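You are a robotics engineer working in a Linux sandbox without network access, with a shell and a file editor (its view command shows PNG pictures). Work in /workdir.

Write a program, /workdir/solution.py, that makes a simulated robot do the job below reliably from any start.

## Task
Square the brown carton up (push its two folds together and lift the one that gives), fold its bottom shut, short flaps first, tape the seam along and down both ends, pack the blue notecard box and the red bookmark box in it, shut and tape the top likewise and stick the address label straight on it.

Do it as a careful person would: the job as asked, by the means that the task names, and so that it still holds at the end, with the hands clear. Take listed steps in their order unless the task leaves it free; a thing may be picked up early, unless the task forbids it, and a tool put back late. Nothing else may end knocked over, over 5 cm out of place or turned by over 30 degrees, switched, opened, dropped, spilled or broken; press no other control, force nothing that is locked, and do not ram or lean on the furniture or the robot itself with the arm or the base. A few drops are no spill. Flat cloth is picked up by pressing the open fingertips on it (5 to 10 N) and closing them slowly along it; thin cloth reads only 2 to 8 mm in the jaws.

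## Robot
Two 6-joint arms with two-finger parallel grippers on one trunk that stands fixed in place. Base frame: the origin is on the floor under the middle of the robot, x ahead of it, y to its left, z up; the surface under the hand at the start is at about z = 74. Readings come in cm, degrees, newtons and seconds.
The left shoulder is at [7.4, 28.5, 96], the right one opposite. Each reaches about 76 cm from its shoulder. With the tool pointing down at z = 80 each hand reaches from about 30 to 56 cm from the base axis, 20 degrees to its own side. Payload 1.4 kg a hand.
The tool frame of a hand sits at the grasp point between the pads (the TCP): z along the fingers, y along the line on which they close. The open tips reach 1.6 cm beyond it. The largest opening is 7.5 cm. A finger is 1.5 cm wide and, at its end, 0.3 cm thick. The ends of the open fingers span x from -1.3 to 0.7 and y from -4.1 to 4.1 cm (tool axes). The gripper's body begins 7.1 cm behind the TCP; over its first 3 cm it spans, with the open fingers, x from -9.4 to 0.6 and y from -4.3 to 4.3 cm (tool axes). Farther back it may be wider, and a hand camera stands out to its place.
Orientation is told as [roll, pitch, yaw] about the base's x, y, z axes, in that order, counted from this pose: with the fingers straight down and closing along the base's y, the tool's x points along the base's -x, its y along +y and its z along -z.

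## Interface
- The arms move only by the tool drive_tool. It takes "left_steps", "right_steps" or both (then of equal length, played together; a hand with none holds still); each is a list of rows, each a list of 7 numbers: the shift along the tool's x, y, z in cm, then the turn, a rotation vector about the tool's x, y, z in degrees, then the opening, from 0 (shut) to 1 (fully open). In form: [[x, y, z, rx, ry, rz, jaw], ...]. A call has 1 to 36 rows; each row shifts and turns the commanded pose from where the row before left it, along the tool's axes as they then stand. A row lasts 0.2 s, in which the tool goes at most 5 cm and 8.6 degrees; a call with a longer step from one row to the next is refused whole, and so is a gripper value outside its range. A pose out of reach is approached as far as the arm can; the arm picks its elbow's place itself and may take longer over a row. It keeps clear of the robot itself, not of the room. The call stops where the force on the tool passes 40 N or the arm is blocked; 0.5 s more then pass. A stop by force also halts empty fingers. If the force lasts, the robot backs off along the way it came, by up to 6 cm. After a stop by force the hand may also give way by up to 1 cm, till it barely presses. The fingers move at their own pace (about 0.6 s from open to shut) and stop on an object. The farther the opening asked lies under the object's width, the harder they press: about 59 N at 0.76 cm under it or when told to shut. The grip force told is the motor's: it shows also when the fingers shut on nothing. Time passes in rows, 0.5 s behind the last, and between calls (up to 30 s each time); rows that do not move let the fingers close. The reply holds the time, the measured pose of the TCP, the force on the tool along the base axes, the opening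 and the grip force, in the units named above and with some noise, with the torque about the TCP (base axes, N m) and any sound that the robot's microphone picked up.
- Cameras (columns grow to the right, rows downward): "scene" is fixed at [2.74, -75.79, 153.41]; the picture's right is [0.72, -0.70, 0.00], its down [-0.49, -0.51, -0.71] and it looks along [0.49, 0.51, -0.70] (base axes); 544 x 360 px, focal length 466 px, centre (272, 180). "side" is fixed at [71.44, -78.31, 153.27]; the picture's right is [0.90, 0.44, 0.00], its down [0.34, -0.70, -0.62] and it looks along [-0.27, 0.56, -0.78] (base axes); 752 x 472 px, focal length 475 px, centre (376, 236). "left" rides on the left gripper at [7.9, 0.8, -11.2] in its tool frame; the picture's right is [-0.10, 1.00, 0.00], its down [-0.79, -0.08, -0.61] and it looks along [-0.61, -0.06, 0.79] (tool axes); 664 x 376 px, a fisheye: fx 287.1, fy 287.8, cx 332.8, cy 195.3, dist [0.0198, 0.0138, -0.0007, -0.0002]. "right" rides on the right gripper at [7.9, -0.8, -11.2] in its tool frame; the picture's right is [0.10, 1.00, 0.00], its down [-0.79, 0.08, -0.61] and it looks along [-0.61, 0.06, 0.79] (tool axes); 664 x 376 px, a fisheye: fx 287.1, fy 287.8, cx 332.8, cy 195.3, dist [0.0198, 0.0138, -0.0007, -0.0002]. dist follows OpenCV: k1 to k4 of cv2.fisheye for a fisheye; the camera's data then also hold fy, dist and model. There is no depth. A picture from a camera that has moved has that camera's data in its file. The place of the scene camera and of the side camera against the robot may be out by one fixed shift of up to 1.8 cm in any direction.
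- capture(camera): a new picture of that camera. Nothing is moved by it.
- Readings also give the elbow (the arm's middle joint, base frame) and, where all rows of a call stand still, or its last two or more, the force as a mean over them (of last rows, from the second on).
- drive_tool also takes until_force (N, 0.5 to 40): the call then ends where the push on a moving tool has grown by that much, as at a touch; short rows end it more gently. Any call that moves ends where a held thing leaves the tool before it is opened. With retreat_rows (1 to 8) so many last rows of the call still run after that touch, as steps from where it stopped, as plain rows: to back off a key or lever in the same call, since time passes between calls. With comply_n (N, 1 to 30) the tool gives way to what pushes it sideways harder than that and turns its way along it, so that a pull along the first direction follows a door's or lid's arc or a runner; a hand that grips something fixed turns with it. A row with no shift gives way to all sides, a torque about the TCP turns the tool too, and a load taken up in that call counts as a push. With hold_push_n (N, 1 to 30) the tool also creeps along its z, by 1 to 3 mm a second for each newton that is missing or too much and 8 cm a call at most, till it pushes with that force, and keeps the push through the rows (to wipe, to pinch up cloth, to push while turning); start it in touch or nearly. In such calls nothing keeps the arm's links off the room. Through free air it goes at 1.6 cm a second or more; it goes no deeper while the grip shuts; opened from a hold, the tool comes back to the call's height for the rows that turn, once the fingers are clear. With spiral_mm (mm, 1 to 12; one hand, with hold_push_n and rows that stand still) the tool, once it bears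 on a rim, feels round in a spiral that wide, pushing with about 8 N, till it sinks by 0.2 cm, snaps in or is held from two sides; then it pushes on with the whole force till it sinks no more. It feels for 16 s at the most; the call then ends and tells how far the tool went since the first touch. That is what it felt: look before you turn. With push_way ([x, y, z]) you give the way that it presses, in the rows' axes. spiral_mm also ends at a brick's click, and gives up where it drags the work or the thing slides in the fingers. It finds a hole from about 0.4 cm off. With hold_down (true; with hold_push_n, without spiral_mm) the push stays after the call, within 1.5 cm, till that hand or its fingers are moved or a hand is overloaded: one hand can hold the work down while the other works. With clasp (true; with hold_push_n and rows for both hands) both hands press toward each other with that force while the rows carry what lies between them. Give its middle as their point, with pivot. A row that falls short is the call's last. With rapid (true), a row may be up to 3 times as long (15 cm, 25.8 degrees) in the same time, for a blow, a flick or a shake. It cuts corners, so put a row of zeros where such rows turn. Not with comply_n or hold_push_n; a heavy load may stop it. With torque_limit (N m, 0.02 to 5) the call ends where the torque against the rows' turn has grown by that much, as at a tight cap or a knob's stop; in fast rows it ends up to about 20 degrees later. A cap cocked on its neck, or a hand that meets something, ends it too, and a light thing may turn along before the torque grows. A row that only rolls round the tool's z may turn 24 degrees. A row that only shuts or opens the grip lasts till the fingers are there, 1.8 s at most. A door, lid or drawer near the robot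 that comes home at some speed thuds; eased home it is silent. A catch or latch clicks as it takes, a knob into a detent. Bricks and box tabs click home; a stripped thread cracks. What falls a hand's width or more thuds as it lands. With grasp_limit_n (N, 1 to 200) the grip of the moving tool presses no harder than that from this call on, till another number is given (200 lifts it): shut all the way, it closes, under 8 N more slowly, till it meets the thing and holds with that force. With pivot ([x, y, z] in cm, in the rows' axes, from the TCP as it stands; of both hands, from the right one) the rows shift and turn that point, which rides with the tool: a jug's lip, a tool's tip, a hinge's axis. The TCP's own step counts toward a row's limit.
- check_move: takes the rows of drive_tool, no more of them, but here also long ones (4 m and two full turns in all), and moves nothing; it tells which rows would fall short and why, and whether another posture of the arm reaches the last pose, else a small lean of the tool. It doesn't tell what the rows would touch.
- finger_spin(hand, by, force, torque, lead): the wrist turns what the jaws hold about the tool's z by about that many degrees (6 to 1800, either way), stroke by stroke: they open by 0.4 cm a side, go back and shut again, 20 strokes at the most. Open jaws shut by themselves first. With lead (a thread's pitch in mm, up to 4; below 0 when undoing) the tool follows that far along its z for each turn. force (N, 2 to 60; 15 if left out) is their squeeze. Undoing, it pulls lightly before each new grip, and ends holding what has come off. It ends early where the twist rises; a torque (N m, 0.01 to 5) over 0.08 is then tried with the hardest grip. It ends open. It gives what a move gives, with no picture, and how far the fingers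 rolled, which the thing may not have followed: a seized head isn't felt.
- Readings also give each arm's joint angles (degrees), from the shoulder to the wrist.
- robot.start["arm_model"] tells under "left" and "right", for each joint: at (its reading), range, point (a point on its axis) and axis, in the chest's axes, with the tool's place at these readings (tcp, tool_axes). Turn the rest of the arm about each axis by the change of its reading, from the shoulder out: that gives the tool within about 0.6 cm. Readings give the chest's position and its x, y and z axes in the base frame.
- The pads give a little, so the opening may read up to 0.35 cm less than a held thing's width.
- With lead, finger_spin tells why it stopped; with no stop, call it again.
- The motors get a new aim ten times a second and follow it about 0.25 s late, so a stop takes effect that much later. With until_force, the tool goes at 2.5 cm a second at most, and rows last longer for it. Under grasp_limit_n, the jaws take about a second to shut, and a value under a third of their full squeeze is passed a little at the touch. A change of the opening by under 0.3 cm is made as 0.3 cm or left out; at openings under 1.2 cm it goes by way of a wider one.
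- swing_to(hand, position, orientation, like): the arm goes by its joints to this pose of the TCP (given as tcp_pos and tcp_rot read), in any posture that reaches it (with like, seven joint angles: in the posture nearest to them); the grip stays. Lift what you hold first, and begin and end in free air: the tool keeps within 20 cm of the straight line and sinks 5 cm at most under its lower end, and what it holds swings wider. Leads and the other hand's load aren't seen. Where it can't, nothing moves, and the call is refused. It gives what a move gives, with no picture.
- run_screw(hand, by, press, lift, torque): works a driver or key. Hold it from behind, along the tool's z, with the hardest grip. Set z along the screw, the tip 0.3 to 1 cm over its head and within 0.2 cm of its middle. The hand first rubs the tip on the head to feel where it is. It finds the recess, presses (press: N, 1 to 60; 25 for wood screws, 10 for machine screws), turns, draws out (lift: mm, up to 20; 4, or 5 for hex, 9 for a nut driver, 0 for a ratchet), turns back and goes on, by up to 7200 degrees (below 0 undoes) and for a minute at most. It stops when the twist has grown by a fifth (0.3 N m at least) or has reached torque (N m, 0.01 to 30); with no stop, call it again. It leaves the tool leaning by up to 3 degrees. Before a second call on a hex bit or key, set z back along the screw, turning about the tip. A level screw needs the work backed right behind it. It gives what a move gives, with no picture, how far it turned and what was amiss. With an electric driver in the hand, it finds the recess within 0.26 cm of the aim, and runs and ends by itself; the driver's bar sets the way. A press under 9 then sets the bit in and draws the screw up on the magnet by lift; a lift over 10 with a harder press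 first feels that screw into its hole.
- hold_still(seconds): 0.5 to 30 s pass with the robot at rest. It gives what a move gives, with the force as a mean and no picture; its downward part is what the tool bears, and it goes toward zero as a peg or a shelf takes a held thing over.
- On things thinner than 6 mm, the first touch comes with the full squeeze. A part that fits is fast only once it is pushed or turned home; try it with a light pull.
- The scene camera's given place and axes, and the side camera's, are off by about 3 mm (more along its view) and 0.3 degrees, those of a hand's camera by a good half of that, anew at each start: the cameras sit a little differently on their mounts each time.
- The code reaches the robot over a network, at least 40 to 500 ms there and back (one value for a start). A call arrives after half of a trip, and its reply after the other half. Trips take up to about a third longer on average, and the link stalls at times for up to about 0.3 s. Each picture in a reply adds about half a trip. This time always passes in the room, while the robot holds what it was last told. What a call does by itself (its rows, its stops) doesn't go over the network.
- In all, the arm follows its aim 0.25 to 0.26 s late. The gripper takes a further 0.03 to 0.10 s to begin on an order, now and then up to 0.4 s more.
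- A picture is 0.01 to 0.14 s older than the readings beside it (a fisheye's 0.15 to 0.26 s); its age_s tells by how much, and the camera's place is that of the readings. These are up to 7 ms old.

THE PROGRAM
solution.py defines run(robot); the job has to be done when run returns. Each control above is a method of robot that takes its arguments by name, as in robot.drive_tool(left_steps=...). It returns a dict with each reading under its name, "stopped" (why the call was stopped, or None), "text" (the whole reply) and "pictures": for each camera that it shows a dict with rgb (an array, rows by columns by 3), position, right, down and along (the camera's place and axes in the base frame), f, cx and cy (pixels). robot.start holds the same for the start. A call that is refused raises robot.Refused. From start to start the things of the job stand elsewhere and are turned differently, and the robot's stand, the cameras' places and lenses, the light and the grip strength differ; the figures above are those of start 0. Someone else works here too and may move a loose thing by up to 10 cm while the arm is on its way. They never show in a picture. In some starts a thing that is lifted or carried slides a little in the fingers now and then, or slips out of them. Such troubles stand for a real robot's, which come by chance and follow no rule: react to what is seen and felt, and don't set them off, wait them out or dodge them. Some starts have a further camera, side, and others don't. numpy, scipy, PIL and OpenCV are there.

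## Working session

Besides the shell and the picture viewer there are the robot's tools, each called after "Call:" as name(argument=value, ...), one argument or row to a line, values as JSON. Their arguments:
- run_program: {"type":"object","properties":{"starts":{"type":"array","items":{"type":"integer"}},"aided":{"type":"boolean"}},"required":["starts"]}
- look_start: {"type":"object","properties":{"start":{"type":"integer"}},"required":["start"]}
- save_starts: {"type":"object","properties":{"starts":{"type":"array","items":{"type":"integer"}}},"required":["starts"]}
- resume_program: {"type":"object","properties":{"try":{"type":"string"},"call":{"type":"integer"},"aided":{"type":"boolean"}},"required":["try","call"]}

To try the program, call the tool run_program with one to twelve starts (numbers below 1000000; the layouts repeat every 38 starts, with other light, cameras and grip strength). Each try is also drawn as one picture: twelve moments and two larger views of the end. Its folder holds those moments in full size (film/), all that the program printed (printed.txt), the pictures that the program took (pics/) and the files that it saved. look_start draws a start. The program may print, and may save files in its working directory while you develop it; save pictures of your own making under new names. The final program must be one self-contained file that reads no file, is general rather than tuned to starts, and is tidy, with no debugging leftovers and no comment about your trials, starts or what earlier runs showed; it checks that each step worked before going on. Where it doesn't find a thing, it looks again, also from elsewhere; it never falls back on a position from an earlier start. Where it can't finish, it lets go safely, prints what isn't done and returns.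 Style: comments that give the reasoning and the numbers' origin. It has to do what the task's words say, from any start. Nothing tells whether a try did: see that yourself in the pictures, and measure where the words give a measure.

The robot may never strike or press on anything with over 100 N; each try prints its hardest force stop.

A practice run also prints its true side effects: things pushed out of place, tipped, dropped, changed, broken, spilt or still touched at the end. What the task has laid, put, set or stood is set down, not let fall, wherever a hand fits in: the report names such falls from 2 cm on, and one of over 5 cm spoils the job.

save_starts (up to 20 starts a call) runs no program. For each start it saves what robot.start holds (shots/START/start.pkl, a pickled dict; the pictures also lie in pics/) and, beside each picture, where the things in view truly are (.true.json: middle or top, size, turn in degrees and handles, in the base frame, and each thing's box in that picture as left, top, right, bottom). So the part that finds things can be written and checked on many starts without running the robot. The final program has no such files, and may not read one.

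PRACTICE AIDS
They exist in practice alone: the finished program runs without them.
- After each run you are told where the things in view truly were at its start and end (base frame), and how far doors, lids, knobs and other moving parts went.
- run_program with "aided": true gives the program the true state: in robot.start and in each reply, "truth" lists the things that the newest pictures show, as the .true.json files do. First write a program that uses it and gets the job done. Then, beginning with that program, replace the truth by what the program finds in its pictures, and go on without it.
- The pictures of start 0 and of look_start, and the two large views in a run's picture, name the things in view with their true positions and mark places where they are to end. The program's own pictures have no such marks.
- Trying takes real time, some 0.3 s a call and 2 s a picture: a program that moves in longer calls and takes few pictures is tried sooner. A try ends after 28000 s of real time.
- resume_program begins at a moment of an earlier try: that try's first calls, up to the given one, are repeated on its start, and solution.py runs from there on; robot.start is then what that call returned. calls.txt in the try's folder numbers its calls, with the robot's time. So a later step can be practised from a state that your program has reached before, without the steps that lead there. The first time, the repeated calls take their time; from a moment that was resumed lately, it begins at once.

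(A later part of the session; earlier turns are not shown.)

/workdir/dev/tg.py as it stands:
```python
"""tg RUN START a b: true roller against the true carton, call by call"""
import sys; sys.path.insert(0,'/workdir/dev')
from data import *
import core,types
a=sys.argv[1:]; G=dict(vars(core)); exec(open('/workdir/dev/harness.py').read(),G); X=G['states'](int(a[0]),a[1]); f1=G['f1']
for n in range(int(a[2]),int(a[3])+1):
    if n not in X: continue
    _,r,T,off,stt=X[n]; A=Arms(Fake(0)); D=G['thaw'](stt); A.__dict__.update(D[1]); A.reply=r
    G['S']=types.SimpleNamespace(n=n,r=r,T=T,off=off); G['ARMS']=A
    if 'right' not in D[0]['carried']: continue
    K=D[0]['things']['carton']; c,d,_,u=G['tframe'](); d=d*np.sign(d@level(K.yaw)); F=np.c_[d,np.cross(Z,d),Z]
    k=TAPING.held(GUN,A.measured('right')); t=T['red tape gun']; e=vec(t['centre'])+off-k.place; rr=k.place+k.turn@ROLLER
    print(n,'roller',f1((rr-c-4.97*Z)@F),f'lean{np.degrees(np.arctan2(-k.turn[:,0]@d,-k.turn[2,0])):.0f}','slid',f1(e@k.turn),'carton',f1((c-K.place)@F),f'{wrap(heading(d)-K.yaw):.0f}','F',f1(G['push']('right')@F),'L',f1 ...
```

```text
truly, at the start (base frame, cm): brown carton middle [46.4, -8.5, 74.2], turned -83.0 degrees; blue notecard box middle [51.0, 19.8, 75.6], turned 103.0 degrees; brown carton inside top [42.2, -9.0, 81.6], turned -83.0 degrees; red bookmark box middle [39.8, 17.4, 75.3], turned -173.0 degrees; address label middle [67.8, 4.6, 81.5], turned -98.0 degrees; brown carton front bottom flap middle [38.0, -9.6, 74.2], turned to 0.0 degrees (shut 90.0, open 0.0); brown carton left bottom flap middle [37.9, -6.3, 74.8], turned to 0.0 degrees (shut 90.0, open 0.0); brown carton back bottom flap middle [39.8, -24.0, 75.1], turned to 0.0 degrees (shut 90.0, open 0.0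); brown carton right bottom flap middle [40.6, -27.1, 74.4], turned to -0.0 degrees (shut 90.0, open 0.0); brown carton left wall middle [46.0, -5.3, 74.8], turned to 2.0 degrees (shut 90.0, open 0.0); brown carton back wall middle [48.3, -22.9, 75.1], turned to 178.0 degrees (shut 90.0, open 0.0); brown carton right wall middle [48.7, -26.1, 74.4], turned to 2.0 degrees (shut 90.0, open 0.0); brown carton left top flap middle [54.0, -4.2, 74.8], turned to 0.0 degrees (shut 90.0, open 0.0); brown carton front top flap middle [54.9, -7.4, 74.2], turned to 0.0 degrees (shut 90.0, open 0.0); brown carton back top flap middle [56.7, -21.8, 75.1], turned to 0.0 degrees (shut 90.0, open 0.0); brown carton right top flap middle [56.7, -25.1, 74.4], turned to -0.0 degrees (shut 90.0, open 0.0)
truly, at the end (base frame, cm): brown carton middle [52.8, -10.5, 79.0], turned -50.0 degrees; address label middle [43.9, -17.0, 84.0], turned -140.0 degrees; brown carton back wall middle [41.7, -20.3, 79.0], turned to 91.6 degrees (shut 90.0, open 0.0); brown carton back top flap middle [44.5, -18.0, 83.8], turned to 90.3 degrees (shut 90.0, open 0.0); brown carton left top flap middle [42.8, -10.0, 83.4], turned to 89.9 degrees (shut 90.0, open 0.0); brown carton back bottom flap middle [44.5, -18.0, 74.2], turned to 90.0 degrees (shut 90.0, open 0.0); brown carton right top flap middle [51.6, -20.8, 83.4], turned to 90.0 degrees (shut 90.0, open 0.0); brown carton left wall middle [40.4, -7.2, 79.0], turned to 88.4 degrees (shut 90.0, open 0.0); brown carton right wall middle [54.1, -23.6, 79.0], turned to 88.4 degrees (shut 90.0, open 0.0); brown carton front top flap middle [50.0, -12.9, 83.8], turned to 90.2 degrees (shut 90.0, open 0.0)
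truly, parts that move: brown carton front bottom flap turns from 90 (shut) to 0 (open) degrees: 0 at the start, -1 to 90.3 on the way, 90 at the end; brown carton left bottom flap turns from 90 (shut) to 0 (open) degrees: 0 at the start, -28.6 to 142.7 on the way, 89.7 at the end; brown carton back bottom flap turns from 90 (shut) to 0 (open) degrees: 0 at the start, -11.7 to 90.3 on the way, 90 at the end; brown carton right bottom flap turns from 90 (shut) to 0 (open) degrees: -0 at the start, -0.8 to 145.5 on the way, 89.7 at the end; brown carton left wall turns from 90 (shut) to 0 (open) degrees: 2 at the start, 2 to 102.3 on the way, 88.4 at the end; brown carton back wall turns from 90 (shut) to 0 (open) degrees: 178 at the start, 77.7 to 178 on the way, 91.6 at the end; brown carton right wall turns from 90 (shut) to 0 (open) degrees: 2 at the start, 2 to 102.3 on the way, 88.4 at the end; brown carton left top flap turns from 90 (shut) to 0 (open) degrees: 0 at the start, -18.2 to 136.3 on the way, 89.9 at the end

start 22: the program ran to its end; ended at 1262 s after 590 calls; force stops 0; side effects: none; picture: runs/099_start22/film.png
truly, at the start (base frame, cm): brown carton middle [39.7, -7.2, 74.2], turned -75.0 degrees; blue notecard box middle [46.4, 12.1, 75.6], turned 58.0 degrees; brown carton inside top [35.7, -8.3, 81.6], turned -75.0 degrees; red bookmark box middle [34.3, 17.3, 75.3], turned 170.0 degrees; address label middle [50.0, 25.5, 81.5], turned -58.0 degrees; brown carton front bottom flap middle [31.5, -9.4, 74.2], turned to 0.0 degrees (shut 90.0, open 0.0); brown carton left bottom flap middle [31.0, -6.2, 74.8], turned to 0.0 degrees (shut 90.0, open 0.0); brown carton back bottom flap middle [35.2, -23.4, 75.1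], turned to 0.0 degrees (shut 90.0, open 0.0); brown carton left wall middle [38.9, -4.1, 74.8], turned to 2.0 degrees (shut 90.0, open 0.0); brown carton back wall middle [43.4, -21.2, 75.1], turned to 178.0 degrees (shut 90.0, open 0.0); brown carton right bottom flap middle [36.4, -26.5, 74.4], turned to -0.0 degrees (shut 90.0, open 0.0); brown carton right wall middle [44.3, -24.4, 74.4], turned to 2.0 degrees (shut 90.0, open 0.0); brown carton left top flap middle [46.7, -2.0, 74.8], turned to 0.0 degrees (shut 90.0, open 0.0); brown carton front top flap middle [47.9, -5.0, 74.2], turned to 0.0 degrees (shut 90.0, open 0.0); brown carton back top flap middle [51.7, -19.0, 75.1], turned to 0.0 degrees (shut 90.0, open 0.0); brown carton right top flap middle [52.1, -22.3, 74.4], turned to -0.0 degrees (shut 90.0, open 0.0)
truly, at the end (base frame, cm): brown carton middle [50.7, -12.3, 79.0], turned -49.0 degrees; blue notecard box middle [43.0, -20.3, 76.3], turned 36.0 degrees; brown carton inside top [45.0, -17.2, 74.8], turned -49.0 degrees; red bookmark box middle [48.0, -15.7, 76.0], turned 40.0 degrees; address label middle [41.9, -19.0, 84.0], turned -140.0 degrees; brown carton back wall middle [39.6, -22.3, 79.0], turned to 91.5 degrees (shut 90.0, open 0.0); brown carton back top flap middle [42.4, -19.9, 83.8], turned to 90.2 degrees (shut 90.0, open 0.0); red tape gun middle [44.1, -42.6, 76.9], turned 9.0 degrees; brown carton left top flap middle [40.7, -12.0, 83.4], turned to 89.9 degrees (shut 90.0, open 0.0); brown carton back bottom flap middle [42.4, -19.9, 74.2], turned to 90.0 degrees (shut 90.0, open 0.0); brown carton right top flap middle [49.6, -22.7, 83.4], turned to 89.9 degrees (shut 90.0, open 0.0); brown carton left wall middle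 [38.2, -9.2, 79.0], turned to 88.5 degrees (shut 90.0, open 0.0); brown carton front top flap middle [47.9, -14.8, 83.8], turned to 90.2 degrees (shut 90.0, open 0.0); brown carton right wall middle [52.1, -25.4, 79.0], turned to 88.5 degrees (shut 90.0, open 0.0); brown carton left bottom flap middle [40.7, -12.0, 74.5], turned to 89.7 degrees (shut 90.0, open 0.0); label feeder middle [53.0, 27.3, 77.7], turned -58.0 degrees
truly, parts that move: brown carton front bottom flap turns from 90 (shut) to 0 (open) degrees: 0 at the start, -0.8 to 90.3 on the way, 90 at the end; brown carton left bottom flap turns from 90 (shut) to 0 (open) degrees: 0 at the start, -18.9 to 143.4 on the way, 89.7 at the end; brown carton back bottom flap turns from 90 (shut) to 0 (open) degrees: 0 at the start, -11.1 to 90.3 on the way, 90 at the end; brown carton left wall turns from 90 (shut) to 0 (open) degrees: 2 at the start, 2 to 100.1 on the way, 88.5 at the end; brown carton back wall turns from 90 (shut) to 0 (open) degrees: 178 at the start, 79.9 to 178 on the way, 91.5 at the end; brown carton right bottom flap turns from 90 (shut) to 0 (open) degrees: -0 at the start, -1.2 to 146.6 on the way, 89.7 at the end; brown carton right wall turns from 90 (shut) to 0 (open) degrees: 2 at the start, 2 to 100.1 on the way, 88.5 at the end; brown carton left top flap turns from 90 (shut) to 0 (open) degrees: 0 at the start, -18.3 to 137.8 on the way, 89.9 at the end

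start 42: the program ran to its end; ended at 1281 s after 594 calls; force stops 0; side effects: none; picture: runs/099_start42/film.png
truly, at the start (base frame, cm): brown carton middle [47.7, -6.7, 74.2], turned -112.0 degrees; blue notecard box middle [42.9, 15.6, 75.6], turned -149.0 degrees; brown carton inside top [43.8, -5.2, 81.6], turned -112.0 degrees; red bookmark box middle [44.7, 31.0, 75.3], turned 113.0 degrees; address label middle [54.5, 13.6, 81.5], turned -62.0 degrees; brown carton back bottom flap middle [34.4, -17.0, 75.1], turned to 0.0 degrees (shut 90.0, open 0.0); brown carton right bottom flap middle [33.6, -20.2, 74.4], turned to -0.0 degrees (shut 90.0, open 0.0); brown carton front bottom flap middle [39.8, -3.6, 74.2], turned to 0.0 degrees (shut 90.0, open 0.0); brown carton back wall middle [42.3, -20.2, 75.1], turned to 178.0 degrees (shut 90.0, open 0.0); brown carton left bottom flap middle [41.4, -0.7, 74.8], turned to 0.0 degrees (shut 90.0, open 0.0); brown carton right wall middle [41.1, -23.2, 74.4], turned to 2.0 degrees (shut 90.0, open 0.0); brown carton left wall middle [49.0, -3.7, 74.8], turned to 2.0 degrees (shut 90.0, open 0.0); brown carton back top flap middle [50.2, -23.4, 75.1], turned to 0.0 degrees (shut 90.0, open 0.0); brown carton right top flap middle [48.6, -26.2, 74.4], turned to -0.0 degrees (shut 90.0, open 0.0); brown carton front top flap middle [55.6, -9.9, 74.2], turned to 0.0 degrees (shut 90.0, open 0.0); brown carton left top flap middle [56.5, -6.8, 74.8], turned to 0.0 degrees (shut 90.0, open 0.0)
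truly, at the end (base frame, cm): brown carton middle [48.1, -12.7, 79.0], turned -49.0 degrees; blue notecard box middle [40.6, -20.5, 76.3], turned -141.0 degrees; brown carton inside top [42.4, -17.6, 74.8], turned -49.0 degrees; red bookmark box middle [45.6, -16.3, 76.0], turned 41.0 degrees; address label middle [39.6, -19.5, 84.0], turned -139.0 degrees; brown carton back wall middle [37.0, -22.7, 79.0], turned to 91.7 degrees (shut 90.0, open 0.0); brown carton back top flap middle [39.8, -20.3, 83.8], turned to 90.3 degrees (shut 90.0, open 0.0); red tape gun middle [45.0, -42.8, 76.9], turned 10.0 degrees; brown carton right top flap middle [47.0, -23.1, 83.4], turned to 90.0 degrees (shut 90.0, open 0.0); brown carton left top flap middle [38.1, -12.4, 83.4], turned to 90.0 degrees (shut 90.0, open 0.0); brown carton back bottom flap middle [39.8, -20.3, 74.2], turned to 90.0 degrees (shut 90.0, open 0.0); brown carton right wall middle [49.5, -25.8, 79.0], turned to 88.3 degrees (shut 90.0, open 0.0); brown carton left wall middle [35.6, -9.6, 79.0], turned to 88.3 degrees (shut 90.0, open 0.0); brown carton front top flap middle [45.3, -15.1, 83.8], turned to 90.3 degrees (shut 90.0, open 0.0); brown carton right bottom flap middle [47.0, -23.1, 74.5], turned to 89.7 degrees (shut 90.0, open 0.0); brown carton left bottom flap middle [38.1, -12.4, 74.5], turned to 89.7 degrees (shut 90.0, open 0.0)
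truly, parts that move: brown carton back bottom flap turns from 90 (shut) to 0 (open) degrees: 0 at the start, -25.2 to 90.3 on the way, 90 at the end; brown carton right bottom flap turns from 90 (shut) to 0 (open) degrees: -0 at the start, -0.4 to 144.3 on the way, 89.7 at the end; brown carton front bottom flap turns from 90 (shut) to 0 (open) degrees: 0 at the start, -0.8 to 90.3 on the way, 90 at the end; brown carton back wall turns from 90 (shut) to 0 (open) degrees: 178 at the start, 78.1 to 178 on the way, 91.7 at the end; brown carton left bottom flap turns from 90 (shut) to 0 (open) degrees: 0 at the start, -19 to 142.2 on the way, 89.7 at the end; brown carton right wall turns from 90 (shut) to 0 (open) degrees: 2 at the start, 2 to 101.9 on the way, 88.3 at the end; brown carton left wall turns from 90 (shut) to 0 (open) degrees: 2 at the start, 2 to 101.9 on the way, 88.3 at the end; brown carton back top flap turns from 90 (shut) to 0 (open) degrees: 0 at the start, -0.2 to 90.3 on the way, 90.3 at the end

start 49: the program ran to its end; ended at 1355 s after 655 calls; force stops 0; side effects: none; picture: runs/099_start49/film.png
truly, at the start (base frame, cm): brown carton middle [47.6, -9.9, 74.2], turned -76.0 degrees; blue notecard box middle [46.8, 6.8, 75.6], turned 94.0 degrees; brown carton inside top [43.5, -11.0, 81.6], turned -76.0 degrees; red bookmark box middle [48.9, 16.4, 75.3], turned 67.0 degrees; address label middle [60.9, 9.0, 81.5], turned -76.0 degrees; brown carton left bottom flap middle [38.9, -8.8, 74.8], turned to 0.0 degrees (shut 90.0, open 0.0); brown carton front bottom flap middle [39.3, -12.0, 74.2], turned to 0.0 degrees (shut 90.0, open 0.0); brown carton back bottom flap middle [42.8, -26.1, 75.1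], turned to 0.0 degrees (shut 90.0, open 0.0); brown carton left wall middle [46.8, -6.8, 74.8], turned to 2.0 degrees (shut 90.0, open 0.0); brown carton back wall middle [51.1, -24.0, 75.1], turned to 178.0 degrees (shut 90.0, open 0.0); brown carton left top flap middle [54.7, -4.8, 74.8], turned to 0.0 degrees (shut 90.0, open 0.0); brown carton front top flap middle [55.8, -7.9, 74.2], turned to 0.0 degrees (shut 90.0, open 0.0); brown carton back top flap middle [59.4, -21.9, 75.1], turned to 0.0 degrees (shut 90.0, open 0.0); label feeder middle [64.3, 9.8, 77.7], turned -76.0 degrees
truly, at the end (base frame, cm): brown carton middle [49.7, -6.8, 79.0], turned -46.0 degrees; blue notecard box middle [42.2, -15.0, 76.3], turned 44.0 degrees; brown carton inside top [44.4, -12.0, 74.8], turned -46.0 degrees; red bookmark box middle [47.0, -10.3, 76.0], turned 45.0 degrees; address label middle [41.7, -14.2, 84.0], turned -135.0 degrees; brown carton back wall middle [39.4, -17.5, 79.0], turned to 91.6 degrees (shut 90.0, open 0.0); brown carton back top flap middle [42.0, -14.9, 83.8], turned to 90.3 degrees (shut 90.0, open 0.0); red tape gun middle [49.7, -47.4, 76.9], turned 10.0 degrees; brown carton back bottom flap middle [42.0, -14.9, 74.2], turned to 90.0 degrees (shut 90.0, open 0.0); brown carton right top flap middle [49.4, -17.2, 83.4], turned to 90.0 degrees (shut 90.0, open 0.0); brown carton left top flap middle [39.7, -7.1, 83.4], turned to 90.0 degrees (shut 90.0, open 0.0)
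truly, parts that move: brown carton left bottom flap turns from 90 (shut) to 0 (open) degrees: 0 at the start, -18.6 to 144 on the way, 89.7 at the end; brown carton front bottom flap turns from 90 (shut) to 0 (open) degrees: 0 at the start, -0.7 to 90.3 on the way, 90 at the end; brown carton back bottom flap turns from 90 (shut) to 0 (open) degrees: 0 at the start, -27.1 to 90.3 on the way, 90 at the end; brown carton left wall turns from 90 (shut) to 0 (open) degrees: 2 at the start, 2 to 101 on the way, 88.4 at the end; brown carton back wall turns from 90 (shut) to 0 (open) degrees: 178 at the start, 79 to 178 on the way, 91.6 at the end; brown carton left top flap turns from 90 (shut) to 0 (open) degrees: 0 at the start, -9.3 to 141.5 on the way, 90 at the end; brown carton front top flap turns from 90 (shut) to 0 (open) degrees: 0 at the start, -15.1 to 90.3 on the way, 90.3 at the end; brown carton back top flap turns from 90 (shut) to 0 (open) degrees: 0 at the start, -0.9 to 90.3 on the way, 90.3 at the end

start 53: the program ran to its end; ended at 1257 s after 587 calls; force stops 0; side effects: none; picture: runs/099_start53/film.png
truly, at the start (base frame, cm): brown carton middle [46.9, -9.4, 74.2], turned -108.0 degrees; blue notecard box middle [39.8, 10.3, 75.6], turned 64.0 degrees; brown carton inside top [42.9, -8.1, 81.6], turned -108.0 degrees; red bookmark box middle [42.5, 29.8, 75.3], turned -73.0 degrees; address label middle [58.2, 17.7, 81.5], turned -97.0 degrees; brown carton back bottom flap middle [34.3, -20.6, 75.1], turned to 0.0 degrees (shut 90.0, open 0.0); brown carton front bottom flap middle [38.8, -6.8, 74.2], turned to 0.0 degrees (shut 90.0, open 0.0); brown carton left bottom flap middle [40.2, -3.8, 74.8],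 turned to 0.0 degrees (shut 90.0, open 0.0); brown carton right bottom flap middle [33.7, -23.8, 74.4], turned to -0.0 degrees (shut 90.0, open 0.0); brown carton back wall middle [42.4, -23.2, 75.1], turned to 178.0 degrees (shut 90.0, open 0.0); label feeder middle [61.7, 17.3, 77.7], turned -97.0 degrees; brown carton left wall middle [47.9, -6.3, 74.8], turned to 2.0 degrees (shut 90.0, open 0.0); brown carton right wall middle [41.4, -26.3, 74.4], turned to 2.0 degrees (shut 90.0, open 0.0); brown carton back top flap middle [50.5, -25.8, 75.1], turned to 0.0 degrees (shut 90.0, open 0.0); brown carton left top flap middle [55.6, -8.8, 74.8], turned to 0.0 degrees (shut 90.0, open 0.0); brown carton front top flap middle [55.0, -12.0, 74.2], turned to 0.0 degrees (shut 90.0, open 0.0)
truly, at the end (base frame, cm): brown carton middle [49.4, -12.6, 79.0], turned -50.0 degrees; blue notecard box middle [41.6, -20.5, 76.3], turned 39.0 degrees; brown carton inside top [43.7, -17.4, 74.8], turned -50.0 degrees; address label middle [40.4, -19.2, 84.0], turned -140.0 degrees; brown carton back wall middle [38.3, -22.5, 79.0], turned to 91.7 degrees (shut 90.0, open 0.0); brown carton back top flap middle [41.1, -20.1, 83.8], turned to 90.3 degrees (shut 90.0, open 0.0); brown carton left top flap middle [39.4, -12.1, 83.4], turned to 90.0 degrees (shut 90.0, open 0.0); brown carton back bottom flap middle [41.1, -20.1, 74.2], turned to 90.0 degrees (shut 90.0, open 0.0); brown carton right top flap middle [48.3, -23.0, 83.4], turned to 90.0 degrees (shut 90.0, open 0.0); brown carton left wall middle [36.9, -9.4, 79.0], turned to 88.3 degrees (shut 90.0, open 0.0); red tape gun middle [49.2, -47.2, 76.9], turned 10.0 degrees; brown carton front top flap middle [46.6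, -15.0, 83.8], turned to 90.2 degrees (shut 90.0, open 0.0); brown carton right wall middle [50.7, -25.7, 79.0], turned to 88.3 degrees (shut 90.0, open 0.0); brown carton left bottom flap middle [39.4, -12.1, 74.5], turned to 89.7 degrees (shut 90.0, open 0.0); brown carton right bottom flap middle [48.3, -23.0, 74.5], turned to 89.7 degrees (shut 90.0, open 0.0)
truly, parts that move: brown carton back bottom flap turns from 90 (shut) to 0 (open) degrees: 0 at the start, -11 to 90.3 on the way, 90 at the end; brown carton front bottom flap turns from 90 (shut) to 0 (open) degrees: 0 at the start, -1.1 to 90.3 on the way, 90 at the end; brown carton left bottom flap turns from 90 (shut) to 0 (open) degrees: 0 at the start, -18.5 to 142.4 on the way, 89.7 at the end; brown carton right bottom flap turns from 90 (shut) to 0 (open) degrees: -0 at the start, -1 to 145.5 on the way, 89.7 at the end; brown carton back wall turns from 90 (shut) to 0 (open) degrees: 178 at the start, 78.3 to 178 on the way, 91.7 at the end; brown carton left wall turns from 90 (shut) to 0 (open) degrees: 2 at the start, 2 to 101.7 on the way, 88.3 at the end; brown carton right wall turns from 90 (shut) to 0 (open) degrees: 2 at the start, 2 to 101.7 on the way, 88.3 at the end; brown carton back top flap turns from 90 (shut) to 0 (open) degrees: 0 at the start, -0.2 to 90.3 on the way, 90.3 at the end

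start 83: the program ran to its end; ended at 1313 s after 641 calls; force stops 0; side effects: none; picture: runs/099_start83/film.png
truly, at the start (base frame, cm): brown carton middle [38.8, -18.9, 74.2], turned -97.0 degrees; blue notecard box middle [34.1, 3.3, 75.6], turned 108.0 degrees; brown carton inside top [34.6, -18.4, 81.6], turned -97.0 degrees; red bookmark box middle [28.4, 18.2, 75.3], turned 76.0 degrees; address label middle [49.5, 5.8, 81.5], turned -63.0 degrees; brown carton front bottom flap middle [30.3, -17.8, 74.2], turned to 0.0 degrees (shut 90.0, open 0.0); brown carton left bottom flap middle [31.1, -14.7, 74.8], turned to 0.0 degrees (shut 90.0, open 0.0); brown carton left wall middle [39.2, -15.6, 74.8], turned to 2.0 degrees (shut 90.0, open 0.0); brown carton back bottom flap middle [28.6, -32.2, 75.1], turned to 0.0 degrees (shut 90.0, open 0.0); brown carton back wall middle [37.0, -33.3, 75.1], turned to 178.0 degrees (shut 90.0, open 0.0); brown carton right bottom flap middle [28.6, -35.5, 74.4], turned to -0.0 degrees (shut 90.0, open 0.0); brown carton right wall middle [36.6, -36.5, 74.4], turned to 2.0 degrees (shut 90.0, open 0.0); brown carton left top flap middle [47.2, -16.6, 74.8], turned to 0.0 degrees (shut 90.0, open 0.0); brown carton front top flap middle [47.2, -19.9, 74.2], turned to 0.0 degrees (shut 90.0, open 0.0); brown carton back top flap middle [45.5, -34.3, 75.1], turned to 0.0 degrees (shut 90.0, open 0.0); teal stream sample card middle [40.1, 68.2, 75.7], turned -89.0 degrees
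truly, at the end (base frame, cm): brown carton middle [49.6, -15.3, 79.0], turned -50.0 degrees; address label middle [41.0, -22.0, 84.0], turned -139.0 degrees; brown carton back wall middle [38.4, -25.1, 79.0], turned to 91.4 degrees (shut 90.0, open 0.0); brown carton back top flap middle [41.2, -22.7, 83.8], turned to 90.2 degrees (shut 90.0, open 0.0); red tape gun middle [39.6, -52.8, 76.9], turned 10.0 degrees; brown carton left top flap middle [39.6, -14.8, 83.4], turned to 89.9 degrees (shut 90.0, open 0.0); brown carton right top flap middle [48.4, -25.6, 83.4], turned to 89.9 degrees (shut 90.0, open 0.0); brown carton left wall middle [37.2, -12.0, 79.0], turned to 88.6 degrees (shut 90.0, open 0.0); brown carton front top flap middle [46.8, -17.7, 83.8], turned to 90.2 degrees (shut 90.0, open 0.0); brown carton right wall middle [50.8, -28.4, 79.0], turned to 88.6 degrees (shut 90.0, open 0.0); teal stream sample card middle [40.1, 68.2, 75.7], turned -89.0 degrees
truly, parts that move: brown carton front bottom flap turns from 90 (shut) to 0 (open) degrees: 0 at the start, -0.7 to 90.3 on the way, 90 at the end; brown carton left bottom flap turns from 90 (shut) to 0 (open) degrees: 0 at the start, -19 to 141.6 on the way, 89.7 at the end; brown carton left wall turns from 90 (shut) to 0 (open) degrees: 2 at the start, 2 to 101.7 on the way, 88.6 at the end; brown carton back bottom flap turns from 90 (shut) to 0 (open) degrees: 0 at the start, -15.7 to 90.3 on the way, 90 at the end; brown carton back wall turns from 90 (shut) to 0 (open) degrees: 178 at the start, 78.3 to 178 on the way, 91.4 at the end; brown carton right bottom flap turns from 90 (shut) to 0 (open) degrees: -0 at the start, -0.7 to 145.8 on the way, 89.7 at the end; brown carton right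 wall turns from 90 (shut) to 0 (open) degrees: 2 at the start, 2 to 101.7 on the way, 88.6 at the end; brown carton left top flap turns from 90 (shut) to 0 (open) degrees: 0 at the start, -18.7 to 144.3 on the way, 89.9 at the end
```

```bash
cd /workdir; ./lg 99 | grep -v "seen" | sed -E 's/; the commanded pose is now the measured one//; s/ =[0-9]+@[0-9]+//g' | grep -v '^\s*$' | cut -c1-180
```

```text
--- 099_start10
offset [0.9 0.1 0]
> #87 carry blue by travel -0.2 lb47-label@0:-0.2 lb47-red boo@8:1.4
 #351 STOP stopped in row 8 (right hand): the held thing left the tool
Trying again: stopped in row 8 (right hand): the held thing left the tool
 #620 STOP stopped in row 6 (left hand): the held thing left the tool
Trying again: stopped in row 6 (left hand): the held thing left the tool
 #758 STOP stopped in row 9 (right hand): the held thing left the tool
Trying again: stopped in row 9 (right hand): the held thing left the tool
 #835 STOP stopped in row 31 (right hand): the held thing left the tool
Trying again: stopped in row 31 (right hand): the held thing left the tool
> #872 carry tape by travel 0.3 rb60-carton@1:0.3 rb44-leaflet@0:3.6
 #892 STOP stopped in row 6 (right hand): the held thing left the tool
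Trying again: stopped in row 6 (right hand): the held thing left the tool
> label [0.8 3.3 5.0] turn0.6 tilt0 z[83.9, 84.0]
--- 099_start14
no side camera
offset [-0.5 0.2 0]
 #562 SHORT right hand out of reach, approached as far as the arm can row 2 (row 2: the arm would meet the other arm; short by 1.0 cm and 1.0 degrees)
 #563 SHORT right hand out of reach, approached as far as the arm can row 1 (row 1: the arm would meet the other arm; short by 0.7 cm and 2.0 degrees)
 #564 SHORT right hand out of reach, approached as far as the arm can row 1 (row 1: the arm would meet the other arm; short by 0.6 cm and 0 degrees)
 #567 STOP stopped in row 4 (left hand): the arm was blocked (arm near the other arm)
 #568 SHORT right hand out of reach, approached as far as the arm can row 1 (row 1: the arm would meet the other arm; short by 0.9 cm and 2.0 degrees)
 #569 SHORT right hand out of reach, approached as far as the arm can row 1 (row 1: the arm would meet the other arm; short by 0.9 cm and 0 degrees)
 #570 SHORT right hand out of reach, approached as far as the arm can row 1 (row 1: the arm would meet the other arm; short by 0.7 cm and 0 degrees)
Trying again: the left hand cannot reach [48 12 87]
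 #580 STOP stopped in row 30 (right hand): the arm was blocked (hand on something outside)
 #580 SHORT right hand out of reach, approached as far as the arm can row 29 (row 29: the arm can't take that pose from this posture; short by 2.9 cm and 6.0 degrees)
Looking again: the right hand finds no free way to [ 37 -10 81]
 #661 SHORT right hand out of reach, approached as far as the arm can row 3 (row 3: the arm would meet the other arm; short by 0.4 cm and 0 degrees)
 #662 SHORT right hand out of reach, approached as far as the arm can row 1 (row 1: the arm would meet the other arm; short by 0.7 cm and 2.0 degrees)
 #663 SHORT right hand out of reach, approached as far as the arm can row 1 (row 1: the arm would meet the other arm; short by 0.5 cm and 0 degrees)
 #666 SHORT right hand out of reach, approached as far as the arm can row 4 (row 4: the arm would meet the other arm; short by 0.5 cm and 0 degrees)
 #667 SHORT right hand out of reach, approached as far as the arm can row 2 (row 2: the arm would meet the other arm; short by 0.8 cm and 3.0 degrees)
 #668 SHORT right hand out of reach, approached as far as the arm can row 1 (row 1: the arm would meet the other arm; short by 1.0 cm and 0 degrees)
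 #669 SHORT right hand out of reach, approached as far as the arm can row 1 (row 1: the arm would meet the other arm; short by 0.7 cm and 0 degrees)
Trying again: the left hand cannot reach [48 12 87]
 #680 SHORT right hand out of reach, approached as far as the arm can row 6 (row 6: the arm can't take that pose from this posture; short by 1.4 cm and 4.0 degrees)
 #723 SHORT right hand out of reach, approached as far as the arm can row 16 (row 16: the arm would meet the robot's body; short by 0.4 cm and 2.0 degrees)
> label [1.0 4.1 5.0] turn-0.8 tilt0 z[83.9, 84.0]
--- 099_start16
offset [-0.6 0 0]
 #178 SHORT left hand out of reach, approached as far as the arm can row 33 (row 33: the arm would meet the robot's body; short by 0.6 cm and 2.0 degrees)
 #201 SHORT right hand out of reach, approached as far as the arm can row 1 (row 1: the arm would meet the robot's body; short by 0.6 cm and 0 degrees)
> label [0.6 3.1 5.0] turn-0.8 tilt0 z[83.9, 84.0]
--- 099_start18
no side camera
offset [0.4 -0.1 0]
 #97 SHORT right hand out of reach, approached as far as the arm can row 2 (row 2: the arm would meet the robot's body; short by 0.9 cm and 0 degrees)
 #98 SHORT right hand out of reach, approached as far as the arm can row 1 (row 1: the arm would meet the robot's body; short by 0.5 cm and 0 degrees)
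 #99 SHORT left hand out of reach, approached as far as the arm can row 7 (row 7: the arm can't take that pose from this posture; short by 0.7 cm and 0 degrees)
 #361 STOP stopped in row 9 (left hand): the held thing left the tool
Trying again: stopped in row 9 (left hand): the held thing left the tool
> label [1.1 3.5 5.0] turn-1.3 tilt0 z[83.9, 84.0]
--- 099_start19
offset [-0.5 -0.2 0]
 #365 STOP stopped in row 1 (left hand): the held thing left the tool
Trying again: the blue notecard box is not in the carton
> label [1.0 3.6 5.0] turn-0.1 tilt0 z[83.9, 84.0]
--- 099_start20
no side camera
offset [-0.3 -0.2 0]
 #364 STOP stopped in row 6 (left hand): the held thing left the tool
Trying again: stopped in row 6 (left hand): the held thing left the tool
> label [0.8 3.5 5.0] turn0 tilt0 z[83.9, 84.0]
--- 099_start21
offset [-0.5 0.1 0]
> label [0.9 3.6 5.0] turn0.1 tilt0 z[83.9, 84.0]
--- 099_start22
no side camera
offset [-0.8 0 0]
> #82 carry blue by travel 0.2 lb47-label@9:0.2 lb46-red boo@6:1.4
> label [0.8 3.6 5.0] turn-0.6 tilt0 z[84.0, 84.0]
--- 099_start42
no side camera
offset [0.6 0.4 0]
Trying again: the right hand finds no free way to [ 29 -24 104]
> label [0.6 3.4 5.0] turn0.4 tilt0 z[83.9, 84.0]
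--- 099_start49
no side camera
offset [0.2 0.1 0]
> label [0.5 3.4 5.0] turn0.6 tilt0 z[83.9, 84.0]
--- 099_start53
no side camera
offset [-0.5 0.2 0]
> label [0.9 3.7 5.0] turn-0.3 tilt0 z[83.9, 84.0]
--- 099_start83
offset [-1.0 0.2 0]
> #494 carry tape by travel 0.5 rb61-carton@10:0.5 rJ5=73@16:3.7
> label [0.5 3.5 5.0] turn1.3 tilt0 z[84.0, 84.0]
```

```bash
cd /workdir && python3 dev/tab.py 99 | cut -c1-200
```

```text
99:10@244 B first -11.8 -0.2 -4.8 slid 0.1 yaw -0.4 | y  0.3  0.1  0.1 -0.0  0.1  0.2  0.2 | last   9.9  0.2  0.6 | wall   6.0  3.2  0.8 
99:10@324 B first -11.7 -0.5 -5.2 slid-0.9 yaw -1.7 | y  0.2  0.0  0.0 -0.1 -0.1 -0.1 -0.1 | last  10.1 -0.1  0.5 | wall   6.3  2.9  0.8 rip
99:10@487 B first -11.4 -0.6 -2.6 slid-0.0 yaw -1.0 | y  0.4  0.1  0.1 -0.2 -0.3 -0.9 -0.9 | last  14.1 -0.9 -2.1 | wall  11.8  0.0 -1.8 rip
99:10@977 T first -11.9 -0.1 -5.0 slid-0.3 yaw -0.4 | y  0.2  0.1  0.1  0.1 -0.1  0.1  0.1 | last   9.8  0.1  0.6 | wall  11.8  0.3 -2.4 rip
99:14@234 B first -11.7  0.4 -4.7 slid 0.1 yaw  1.1 | y  0.2  0.1  0.1  0.2  0.3  0.1  0.1 | last   9.6  0.1  1.0 | wall  12.1  0.4 -2.3 rip
99:14@464 T first -12.1  0.3 -5.0 slid-0.1 yaw -0.2 | y  2.4  2.4  2.4  3.8  4.8  4.2  2.2 | last  -4.4  2.2  1.1 | wall  -6.2  1.6  1.1 rip
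99:14@550 T first -11.9 -0.4 -4.6 slid-0.4 yaw -2.4 | y  0.1 -0.2 -0.2 -0.5 -0.3 -0.3 -0.3 | last   2.2 -0.3  1.3 | wall  -0.9  1.3  1.3 
99:14@649 T first -11.9  0.0 -4.9 slid-0.2 yaw -1.9 | y  0.4  0.3  0.3 -0.1  0.2  0.2  0.2 | last   2.9  0.2  1.1 | wall  -0.9  1.8  1.0 
99:14@756 T first -11.8  0.1 -5.4 slid-1.5 yaw -0.7 | y  0.2  0.1  0.1 -0.1  0.2  0.2  0.2 | last   9.5  0.2  1.0 | wall  12.1  0.6 -2.8 rip
99:16@330 B first -11.9 -0.2 -4.8 slid 0.1 yaw  0.1 | y  0.3 -0.1 -0.1  0.1 -0.2 -0.2 -0.2 | last   9.7 -0.2  0.9 | wall  11.9  0.2 -2.4 rip
99:16@574 T first -11.9 -0.6 -5.0 slid 0.1 yaw -0.2 | y -0.1 -0.1 -0.2 -0.4 -0.5 -0.3 -0.4 | last   9.9 -0.4  0.7 | wall  11.7  0.3 -2.5 rip
99:18@234 B first -11.7  0.0 -5.0 slid-0.0 yaw  0.1 | y  0.2  0.2  0.1  0.1 -0.2 -0.2 -0.2 | last  10.1 -0.2  0.7 | wall  11.7  0.3 -2.2 rip
99:18@498 T first -11.9  0.2 -5.3 slid 0.0 yaw  0.5 | y  0.3  0.0  0.0 -0.1  0.1  0.1  0.1 | last   9.6  0.1  0.8 | wall  11.9  0.6 -2.7 rip
99:19@251 B first -11.8  0.4 -2.5 slid 0.1 yaw -0.2 | y  0.1 -0.1 -0.1 -0.2 -0.2 -0.1 -0.1 | last   9.6 -0.1  1.1 | wall  12.2  0.3 -2.8 rip
99:19@529 T first -11.8  0.0 -5.1 slid-0.3 yaw  1.0 | y  0.3  0.4  0.4  0.4  0.2  0.2  0.2 | last  10.0  0.2  0.7 | wall  11.8  1.0 -2.5 rip
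99:20@258 B first -11.6 -0.3 -4.9 slid-0.1 yaw  0.1 | y  0.3  0.1  0.0  0.1 -0.1 -0.2 -0.2 | last  10.5 -0.2  0.7 | wall  11.9  0.3 -2.2 rip
99:20@520 T first -11.7 -0.1 -5.1 slid-0.4 yaw -0.3 | y  0.1 -0.1 -0.1 -0.1 -0.3 -0.2 -0.2 | last  10.1 -0.2  0.7 | wall  11.9  0.4 -2.6 rip
99:21@233 B first -11.7 -0.2 -2.8 slid-0.1 yaw -0.3 | y  0.1 -0.1 -0.1 -0.2 -0.3 -0.2 -0.2 | last  10.2 -0.2  0.7 | wall  11.6  0.4 -0.6 rip
99:21@475 T first -11.8 -0.9 -5.0 slid-0.2 yaw  0.3 | y -0.6 -0.8 -0.8 -0.9 -0.9 -0.8 -0.8 | last   9.9 -0.8  0.7 | wall  11.6  0.1 -2.7 rip
99:22@233 B first -11.7  0.3 -4.9 slid-0.0 yaw -0.3 | y  0.8  0.6  0.5  0.3  0.1 -0.3 -0.3 | last  13.1 -0.3 -0.9 | wall  12.0  0.5 -2.3 rip
99:22@462 T first -11.6 -0.3 -5.4 slid 0.1 yaw  0.6 | y  0.2  0.2  0.2  0.2  0.1  0.0  1.1 | last  12.1  1.1 -2.3 | wall  11.6  1.3 -2.6 rip
99:42@240 B first -11.8 -0.5 -4.6 slid 0.3 yaw  0.2 | y  0.1  0.1  0.1 -0.2 -0.2 -0.1 -0.1 | last   9.7 -0.1  0.7 | wall  11.8 -0.3 -2.1 rip
99:42@469 T first -11.8 -0.3 -4.8 slid 0.1 yaw  1.1 | y -0.0 -0.1 -0.1 -0.3 -0.1 -0.0 -0.0 | last   9.5 -0.0  0.7 | wall  11.7  0.3 -2.3 rip
99:49@230 B first -12.0 -0.1 -4.9 slid 0.1 yaw  0.3 | y  0.2  0.0 -0.1  0.1 -0.0 -0.0 -0.1 | last   9.8 -0.1  0.9 | wall  12.1 -0.1 -2.1 rip
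99:49@458 T first -11.9 -0.2 -5.0 slid-0.4 yaw  0.1 | y  0.1 -0.2 -0.2 -0.2 -0.0  0.1  0.1 | last  10.0  0.1  1.0 | wall  12.2  0.3 -2.1 rip
99:49@531 T first -11.9 -0.6 -5.1 slid-1.1 yaw -0.3 | y  0.1 -0.0  0.0 -0.0  0.1  0.3  0.3 | last   9.9  0.3  1.0 | wall  12.2  0.4 -2.0 rip
99:53@231 B first -11.7 -0.2 -4.8 slid 0.2 yaw -0.9 | y  0.3 -0.1 -0.2 -0.3 -0.6 -0.7 -0.7 | last  10.4 -0.7  0.7 | wall  11.7  0.3 -2.3 rip
99:53@458 T first -11.8 -0.5 -5.4 slid-0.1 yaw  0.6 | y -0.1 -0.2 -0.2 -0.1 -0.1 -0.0 -0.0 | last  10.6 -0.0  0.7 | wall  11.8  1.2 -2.3 rip
99:83@260 B first -11.7 -0.2 -5.0 slid 0.1 yaw  0.6 | y  0.1  0.0 -0.0 -0.0 -0.3 -0.4 -0.4 | last  10.2 -0.4  0.7 | wall  11.7  0.5 -2.5 rip
99:83@503 T first -11.6 -0.6 -4.9 slid 0.0 yaw  0.4 | y -0.1 -0.1 -0.1 -0.1 -0.4 -0.6  0.7 | last  11.9  0.7 -2.4 | wall  11.5  0.8 -2.7 rip
```

```bash
cd /workdir && ./lg 99:14 | grep -v SHORT | sed -n '10,40p' | cut -c1-150; python3 dev/tg.py 99 14 455 500 | cut -c1-170
```

```text
 =5@180
 #210 seen [37.9 -17.4 86.2] hd125 c93 [84 86 48 46] m0.92 | [38.0 -17.4 86.1] hd124 sh87 B:89,89,48,47 T:0,-0,0,1
 =6@210
 #278 seen [38.8 -17.3 86.2] hd128 c93 [90 90 90 90] m0.98 | [39.0 -17.4 86.1] hd129 sh87
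 =7@286
 #299 seen [39.8 -18.0 86.2] hd106 c93 [90 90 90 90] m0.99 | [39.8 -17.9 86.1] hd107 sh87
 #314 seen [41.9 -17.4 81.2] hd105 c94 [90 90 90 90] m0.95 | [42.0 -17.5 81.6] hd105 sh87
 =8@314
 #331 seen [36.1 -4.1 79.0] hd100 c87 [0 0 0 0] m0.99 | [36.0 -4.3 79.0] hd100 sh87 T:-0,0,-3,1
 =9@331 =10@350 =11@370
 #413 seen [44.0 -17.4 79.0] hd131 c88 [93 56 -1 -1] m0.87 | [44.0 -17.6 79.0] hd130 sh87 T:78,86,-0,1
 =12@413
 #443 seen [43.8 -17.2 79.0] hd130 c89 [88 86 43 46] m0.93 | [43.8 -17.2 79.0] hd130 sh88 T:88,88,46,46
 =13@443
 #508 seen [37.7 -7.9 79.0] hd106 c87 [90 90 90 90] m0.99 | [37.6 -7.7 79.0] hd106 sh88 T:90,90,90,90
 #530 seen [42.7 2.9 79.0] hd98 c84 [86 86 45 45] m0.94 | [42.6 2.6 79.0] hd98 sh88 T:90,90,90,90
 #567 STOP stopped in row 4 (left hand): the arm was blocked (arm near the other arm); the commanded pose is now the measured one
Trying again: the left hand cannot reach [48 12 87]
 #580 STOP stopped in row 30 (right hand): the arm was blocked (hand on something outside); the commanded pose is now the measured one
 #600 seen [42.3 2.6 79.0] hd99 c88 [90 90 90 90] m0.96 | [42.3 2.5 79.0] hd99 sh88 T:90,90,90,90
 #614 seen [42.3 2.5 79.0] hd99 c88 [90 90 90 90] m0.97 | [42.3 2.5 79.0] hd99 sh88 T:90,90,90,90
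Looking again: the right hand finds no free way to [ 37 -10 81]
Trying again: the left hand cannot reach [48 12 87]
 #698 seen [42.0 2.4 79.0] hd100 c88 [90 90 90 90] m0.96 | [42.1 2.3 79.0] hd100 sh88 T:90,90,90,90
 #712 seen [42.1 2.4 79.0] hd100 c89 [90 90 90 90] m0.98 | [42.1 2.3 79.0] hd100 sh88 T:90,90,90,90
 #735 seen [43.8 -9.3 79.0] hd132 c87 [86 86 45 45] m0.90 | [44.0 -9.3 79.0] hd132 sh88 T:90,90,90,90
 #800 seen [44.8 -10.3 79.0] hd131 c88 [90 90 90 90] m0.99 | [45.0 -10.3 79.0] hd132 sh88 T:90,90,90,90
 =14@809 =15@832 =16@848 =17@864
 #872 seen [44.9 -10.1 79.0] hd132 c89 [90 90 90 90] m0.98 | [45.0 -10.2 79.0] hd132 sh88 T:90,90,90,90
 =18@877
> label [1.0 4.1 5.0] turn-0.8 tilt0 z[83.9, 84.0]
455 roller [-38.2 14.4 -7.0] lean87 slid [0.8 0.1 -0.2] carton [-0.1 0.1 0.0] -0 F [-0.5 -1.4 -1.1] L [-12.1 0.3 -23.3] 
456 roller [-38.3 14.4 -3.7] lean88 slid [0.7 0.1 -0.2] carton [-0.1 0.1 0.0] -0 F [-0.1 -0.9 5.1] L [-12.1 0.3 -23.3] 
457 roller [-15.3 1.1 -4.0] lean-41 slid [0.7 0.1 -0.2] carton [-0.1 0.1 0.0] -0 F [0.7 -1.0 4.2] L [-12.1 0.3 -23.3] 
458 roller [-16.2 0.4 -4.6] lean-35 slid [0.6 0.1 -0.2] carton [-0.1 0.1 0.0] -0 F [-0.4 -3.1 3.2] L [-12.1 0.3 -23.3] 
459 roller [-16.2 0.4 -4.6] lean-35 slid [0.6 0.1 -0.2] carton [-0.1 0.1 0.0] -0 F [-0.4 -3.1 3.1] L [-12.1 0.3 -23.2] 
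460 roller [-16.2 0.4 -4.6] lean-35 slid [0.6 0.1 -0.2] carton [-0.1 0.1 0.0] -0 F [-0.4 -3.1 3.1] L [-12.1 0.3 -23.2] 
461 roller [-16.2 0.4 -4.6] lean-35 slid [0.6 0.1 -0.2] carton [-0.1 0.1 0.0] -0 F [-0.4 -3.1 3.1] L [-12.1 0.3 -23.2] 
462 roller [-16.2 0.4 -4.6] lean-35 slid [0.6 0.1 -0.2] carton [-0.1 0.1 0.0] -0 F [-0.4 -3.1 3.1] L [-12.1 0.3 -23.2] 
463 roller [-12.2 0.3 -5.1] lean-34 slid [0.7 0.2 -0.1] carton [-0.1 0.1 0.0] -0 F [0.7 -2.4 3.6] L [-0.3 0.1 -21.6] 
464 roller [-12.1 0.3 -5.0] lean-34 slid [0.6 0.2 -0.1] carton [-0.1 0.1 0.0] -0 F [5.1 -2.7 3.5] L [-0.3 0.1 -19.9] rip
465 roller [-12.1 0.4 -4.9] lean-35 slid [0.6 0.1 -0.2] carton [0.3 0.1 0.0] -0 F [4.8 -2.8 3.7] L [-0.4 0.1 -19.9] 
466 roller [-12.0 0.3 -2.5] lean-30 slid [0.5 0.2 -0.2] carton [0.3 0.1 0.0] -0 F [4.4 -1.8 4.5] L [-0.4 0.1 -19.9] snap, rip
467 roller [-12.0 0.2 -1.5] lean-25 slid [0.6 0.2 -0.1] carton [0.2 0.1 0.0] -0 F [1.2 -1.5 3.8] L [-0.5 0.0 -21.3] 
468 roller [-12.0 0.2 1.8] lean-15 slid [0.7 0.2 -0.2] carton [0.2 0.1 0.0] -0 F [-0.4 -2.1 3.3] L [0.0 0.0 -21.6] 
469 roller [-10.6 -0.1 1.5] lean-4 slid [0.5 0.3 -0.2] carton [0.2 0.1 0.0] -0 F [-0.1 -1.0 3.3] L [-0.0 0.0 -21.7] 
470 roller [-11.8 2.4 -2.1] lean1 slid [0.6 0.2 -0.1] carton [0.2 0.1 0.0] -0 F [1.6 -0.6 3.5] L [0.0 0.0 -21.6] rip
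471 roller [-11.5 2.4 -0.9] lean17 slid [0.6 0.4 -0.2] carton [1.2 0.5 0.0] -3 F [6.6 -0.9 2.7] L [-0.3 0.1 -21.5] 
472 roller [-11.8 2.5 -3.2] lean6 slid [0.6 0.2 -0.3] carton [9.5 1.9 0.0] -10 F [1.1 -1.8 1.4] L [1.2 0.3 0.9] snap
473 roller [-11.8 2.4 -3.2] lean6 slid [0.6 0.2 -0.2] carton [9.5 2.0 0.0] -11 F [1.1 -1.7 1.6] L [-0.3 0.4 -0.2] 
474 roller [-11.8 2.4 -3.3] lean6 slid [0.5 0.2 -0.2] carton [9.5 2.0 0.0] -11 F [1.1 -1.5 2.0] L [-0.3 0.1 -13.4] 
475 roller [-12.4 3.8 -2.8] lean29 slid [0.7 0.2 -0.2] carton [10.1 2.6 0.0] -13 F [4.4 -1.9 -1.2] L [-2.0 -0.3 -13.3] 
476 roller [-11.6 4.8 -0.2] lean53 slid [0.7 0.3 -0.2] carton [10.6 3.0 0.0] -18 F [6.7 -1.6 -1.8] L [-3.1 0.0 -13.5] 
477 roller [-11.0 4.2 0.6] lean57 slid [0.6 0.2 -0.2] carton [11.1 3.5 0.0] -24 F [6.4 -2.2 -1.8] L [-3.6 0.0 -13.5] 
478 roller [-4.4 2.2 1.1] lean49 slid [0.6 0.3 -0.3] carton [11.1 3.5 0.0] -24 F [2.0 -4.0 -5.1] L [-3.6 0.0 -13.5] 
479 roller [-2.5 0.8 1.3] lean46 slid [0.5 0.1 -0.3] carton [11.1 3.5 0.0] -24 F [0.2 -2.2 1.7] L [-3.0 0.2 -13.6] rip
480 roller [0.6 1.4 1.3] lean45 slid [0.6 0.1 -0.3] carton [11.1 3.5 0.0] -24 F [0.0 -1.7 2.7] L [-3.3 0.1 -13.5] 
481 roller [0.2 0.2 1.3] lean46 slid [0.4 0.1 -0.3] carton [11.1 3.5 0.0] -24 F [-0.4 -2.4 -3.8] L [-3.1 0.2 -13.6] 
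482 roller [-6.2 1.6 1.1] lean56 slid [0.5 0.1 -0.3] carton [11.1 3.5 0.0] -24 F [-0.5 -0.4 -1.6] L [-0.8 1.2 -13.7] rip
483 roller [-7.0 1.3 1.0] lean59 slid [0.5 0.2 -0.3] carton [11.1 3.5 0.0] -24 F [-1.2 -1.8 -5.9] L [-0.7 1.2 -13.6] rip
484 roller [-7.6 1.1 0.9] lean62 slid [0.5 0.2 -0.3] carton [11.1 3.5 0.0] -24 F [-1.2 -1.4 -8.4] L [-0.7 1.2 -13.6] 
485 roller [-8.7 0.3 1.0] lean55 slid [0.5 0.2 -0.2] carton [11.1 3.5 0.0] -24 F [0.1 -2.0 -6.8] L [-0.7 1.2 -13.6] rip
486 roller [-8.9 -0.9 1.1] lean45 slid [0.5 0.2 -0.3] carton [11.1 3.5 0.0] -24 F [0.1 -4.9 -7.9] L [-0.7 1.2 -13.6] 
487 roller [-3.5 -2.7 1.5] lean31 slid [0.6 0.2 -0.3] carton [11.1 3.5 0.0] -24 F [1.2 -5.8 -8.5] L [-1.7 0.8 -13.6] 
488 roller [4.4 -1.0 1.6] lean21 slid [0.6 0.2 -0.3] carton [11.1 3.5 0.0] -24 F [1.3 -2.8 -5.1] L [-3.2 0.2 -13.5] snap
489 roller [-25.7 -9.4 -3.3] lean-32 slid [0.8 0.1 -0.4] carton [11.1 3.5 0.0] -24 F [0.1 -2.1 3.3] L [-0.3 -0.1 0.6] 
490 roller [-25.7 -9.4 -4.9] lean-33 slid [0.7 0.0 -0.4] carton [11.1 3.5 0.0] -24 F [-0.1 -2.3 3.9] L [-0.3 -0.1 0.6] 
491 roller [-45.5 -8.3 -0.1] lean-102 slid [0.9 0.2 -0.3] carton [11.1 3.5 0.0] -24 F [1.3 -0.5 5.7] L [-0.3 -0.1 0.5] 
492 roller [-51.5 -5.5 -3.2] lean-91 slid [0.9 0.2 -0.3] carton [11.1 3.5 0.0] -24 F [0.7 -1.0 5.9] L [-0.2 -0.1 0.6] 
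493 roller [-51.5 -5.5 -3.2] lean-91 slid [0.8 0.2 -0.3] carton [11.1 3.5 0.0] -24 F [0.8 -1.0 5.9] L [-0.2 -0.1 0.6] 
494 roller [-51.5 -5.5 -3.2] lean-91 slid [0.8 0.2 -0.3] carton [11.1 3.5 0.0] -24 F [0.8 -1.0 5.9] L [-0.2 -0.1 0.6] 
495 roller [-51.5 -5.5 -3.2] lean-91 slid [0.8 0.1 -0.3] carton [11.1 3.5 0.0] -24 F [0.8 -1.0 5.9] L [-0.2 -0.1 0.6] 
496 roller [-51.5 -5.5 -3.2] lean-91 slid [0.8 0.1 -0.3] carton [11.1 3.5 0.0] -24 F [0.8 -1.0 5.9] L [-0.2 -0.1 0.6] 
497 roller [-52.2 -4.9 -6.2] lean-91 slid [0.9 0.2 -0.2] carton [11.1 3.5 0.0] -24 F [0.4 -1.3 3.2] L [-0.3 -0.1 0.5] 
```

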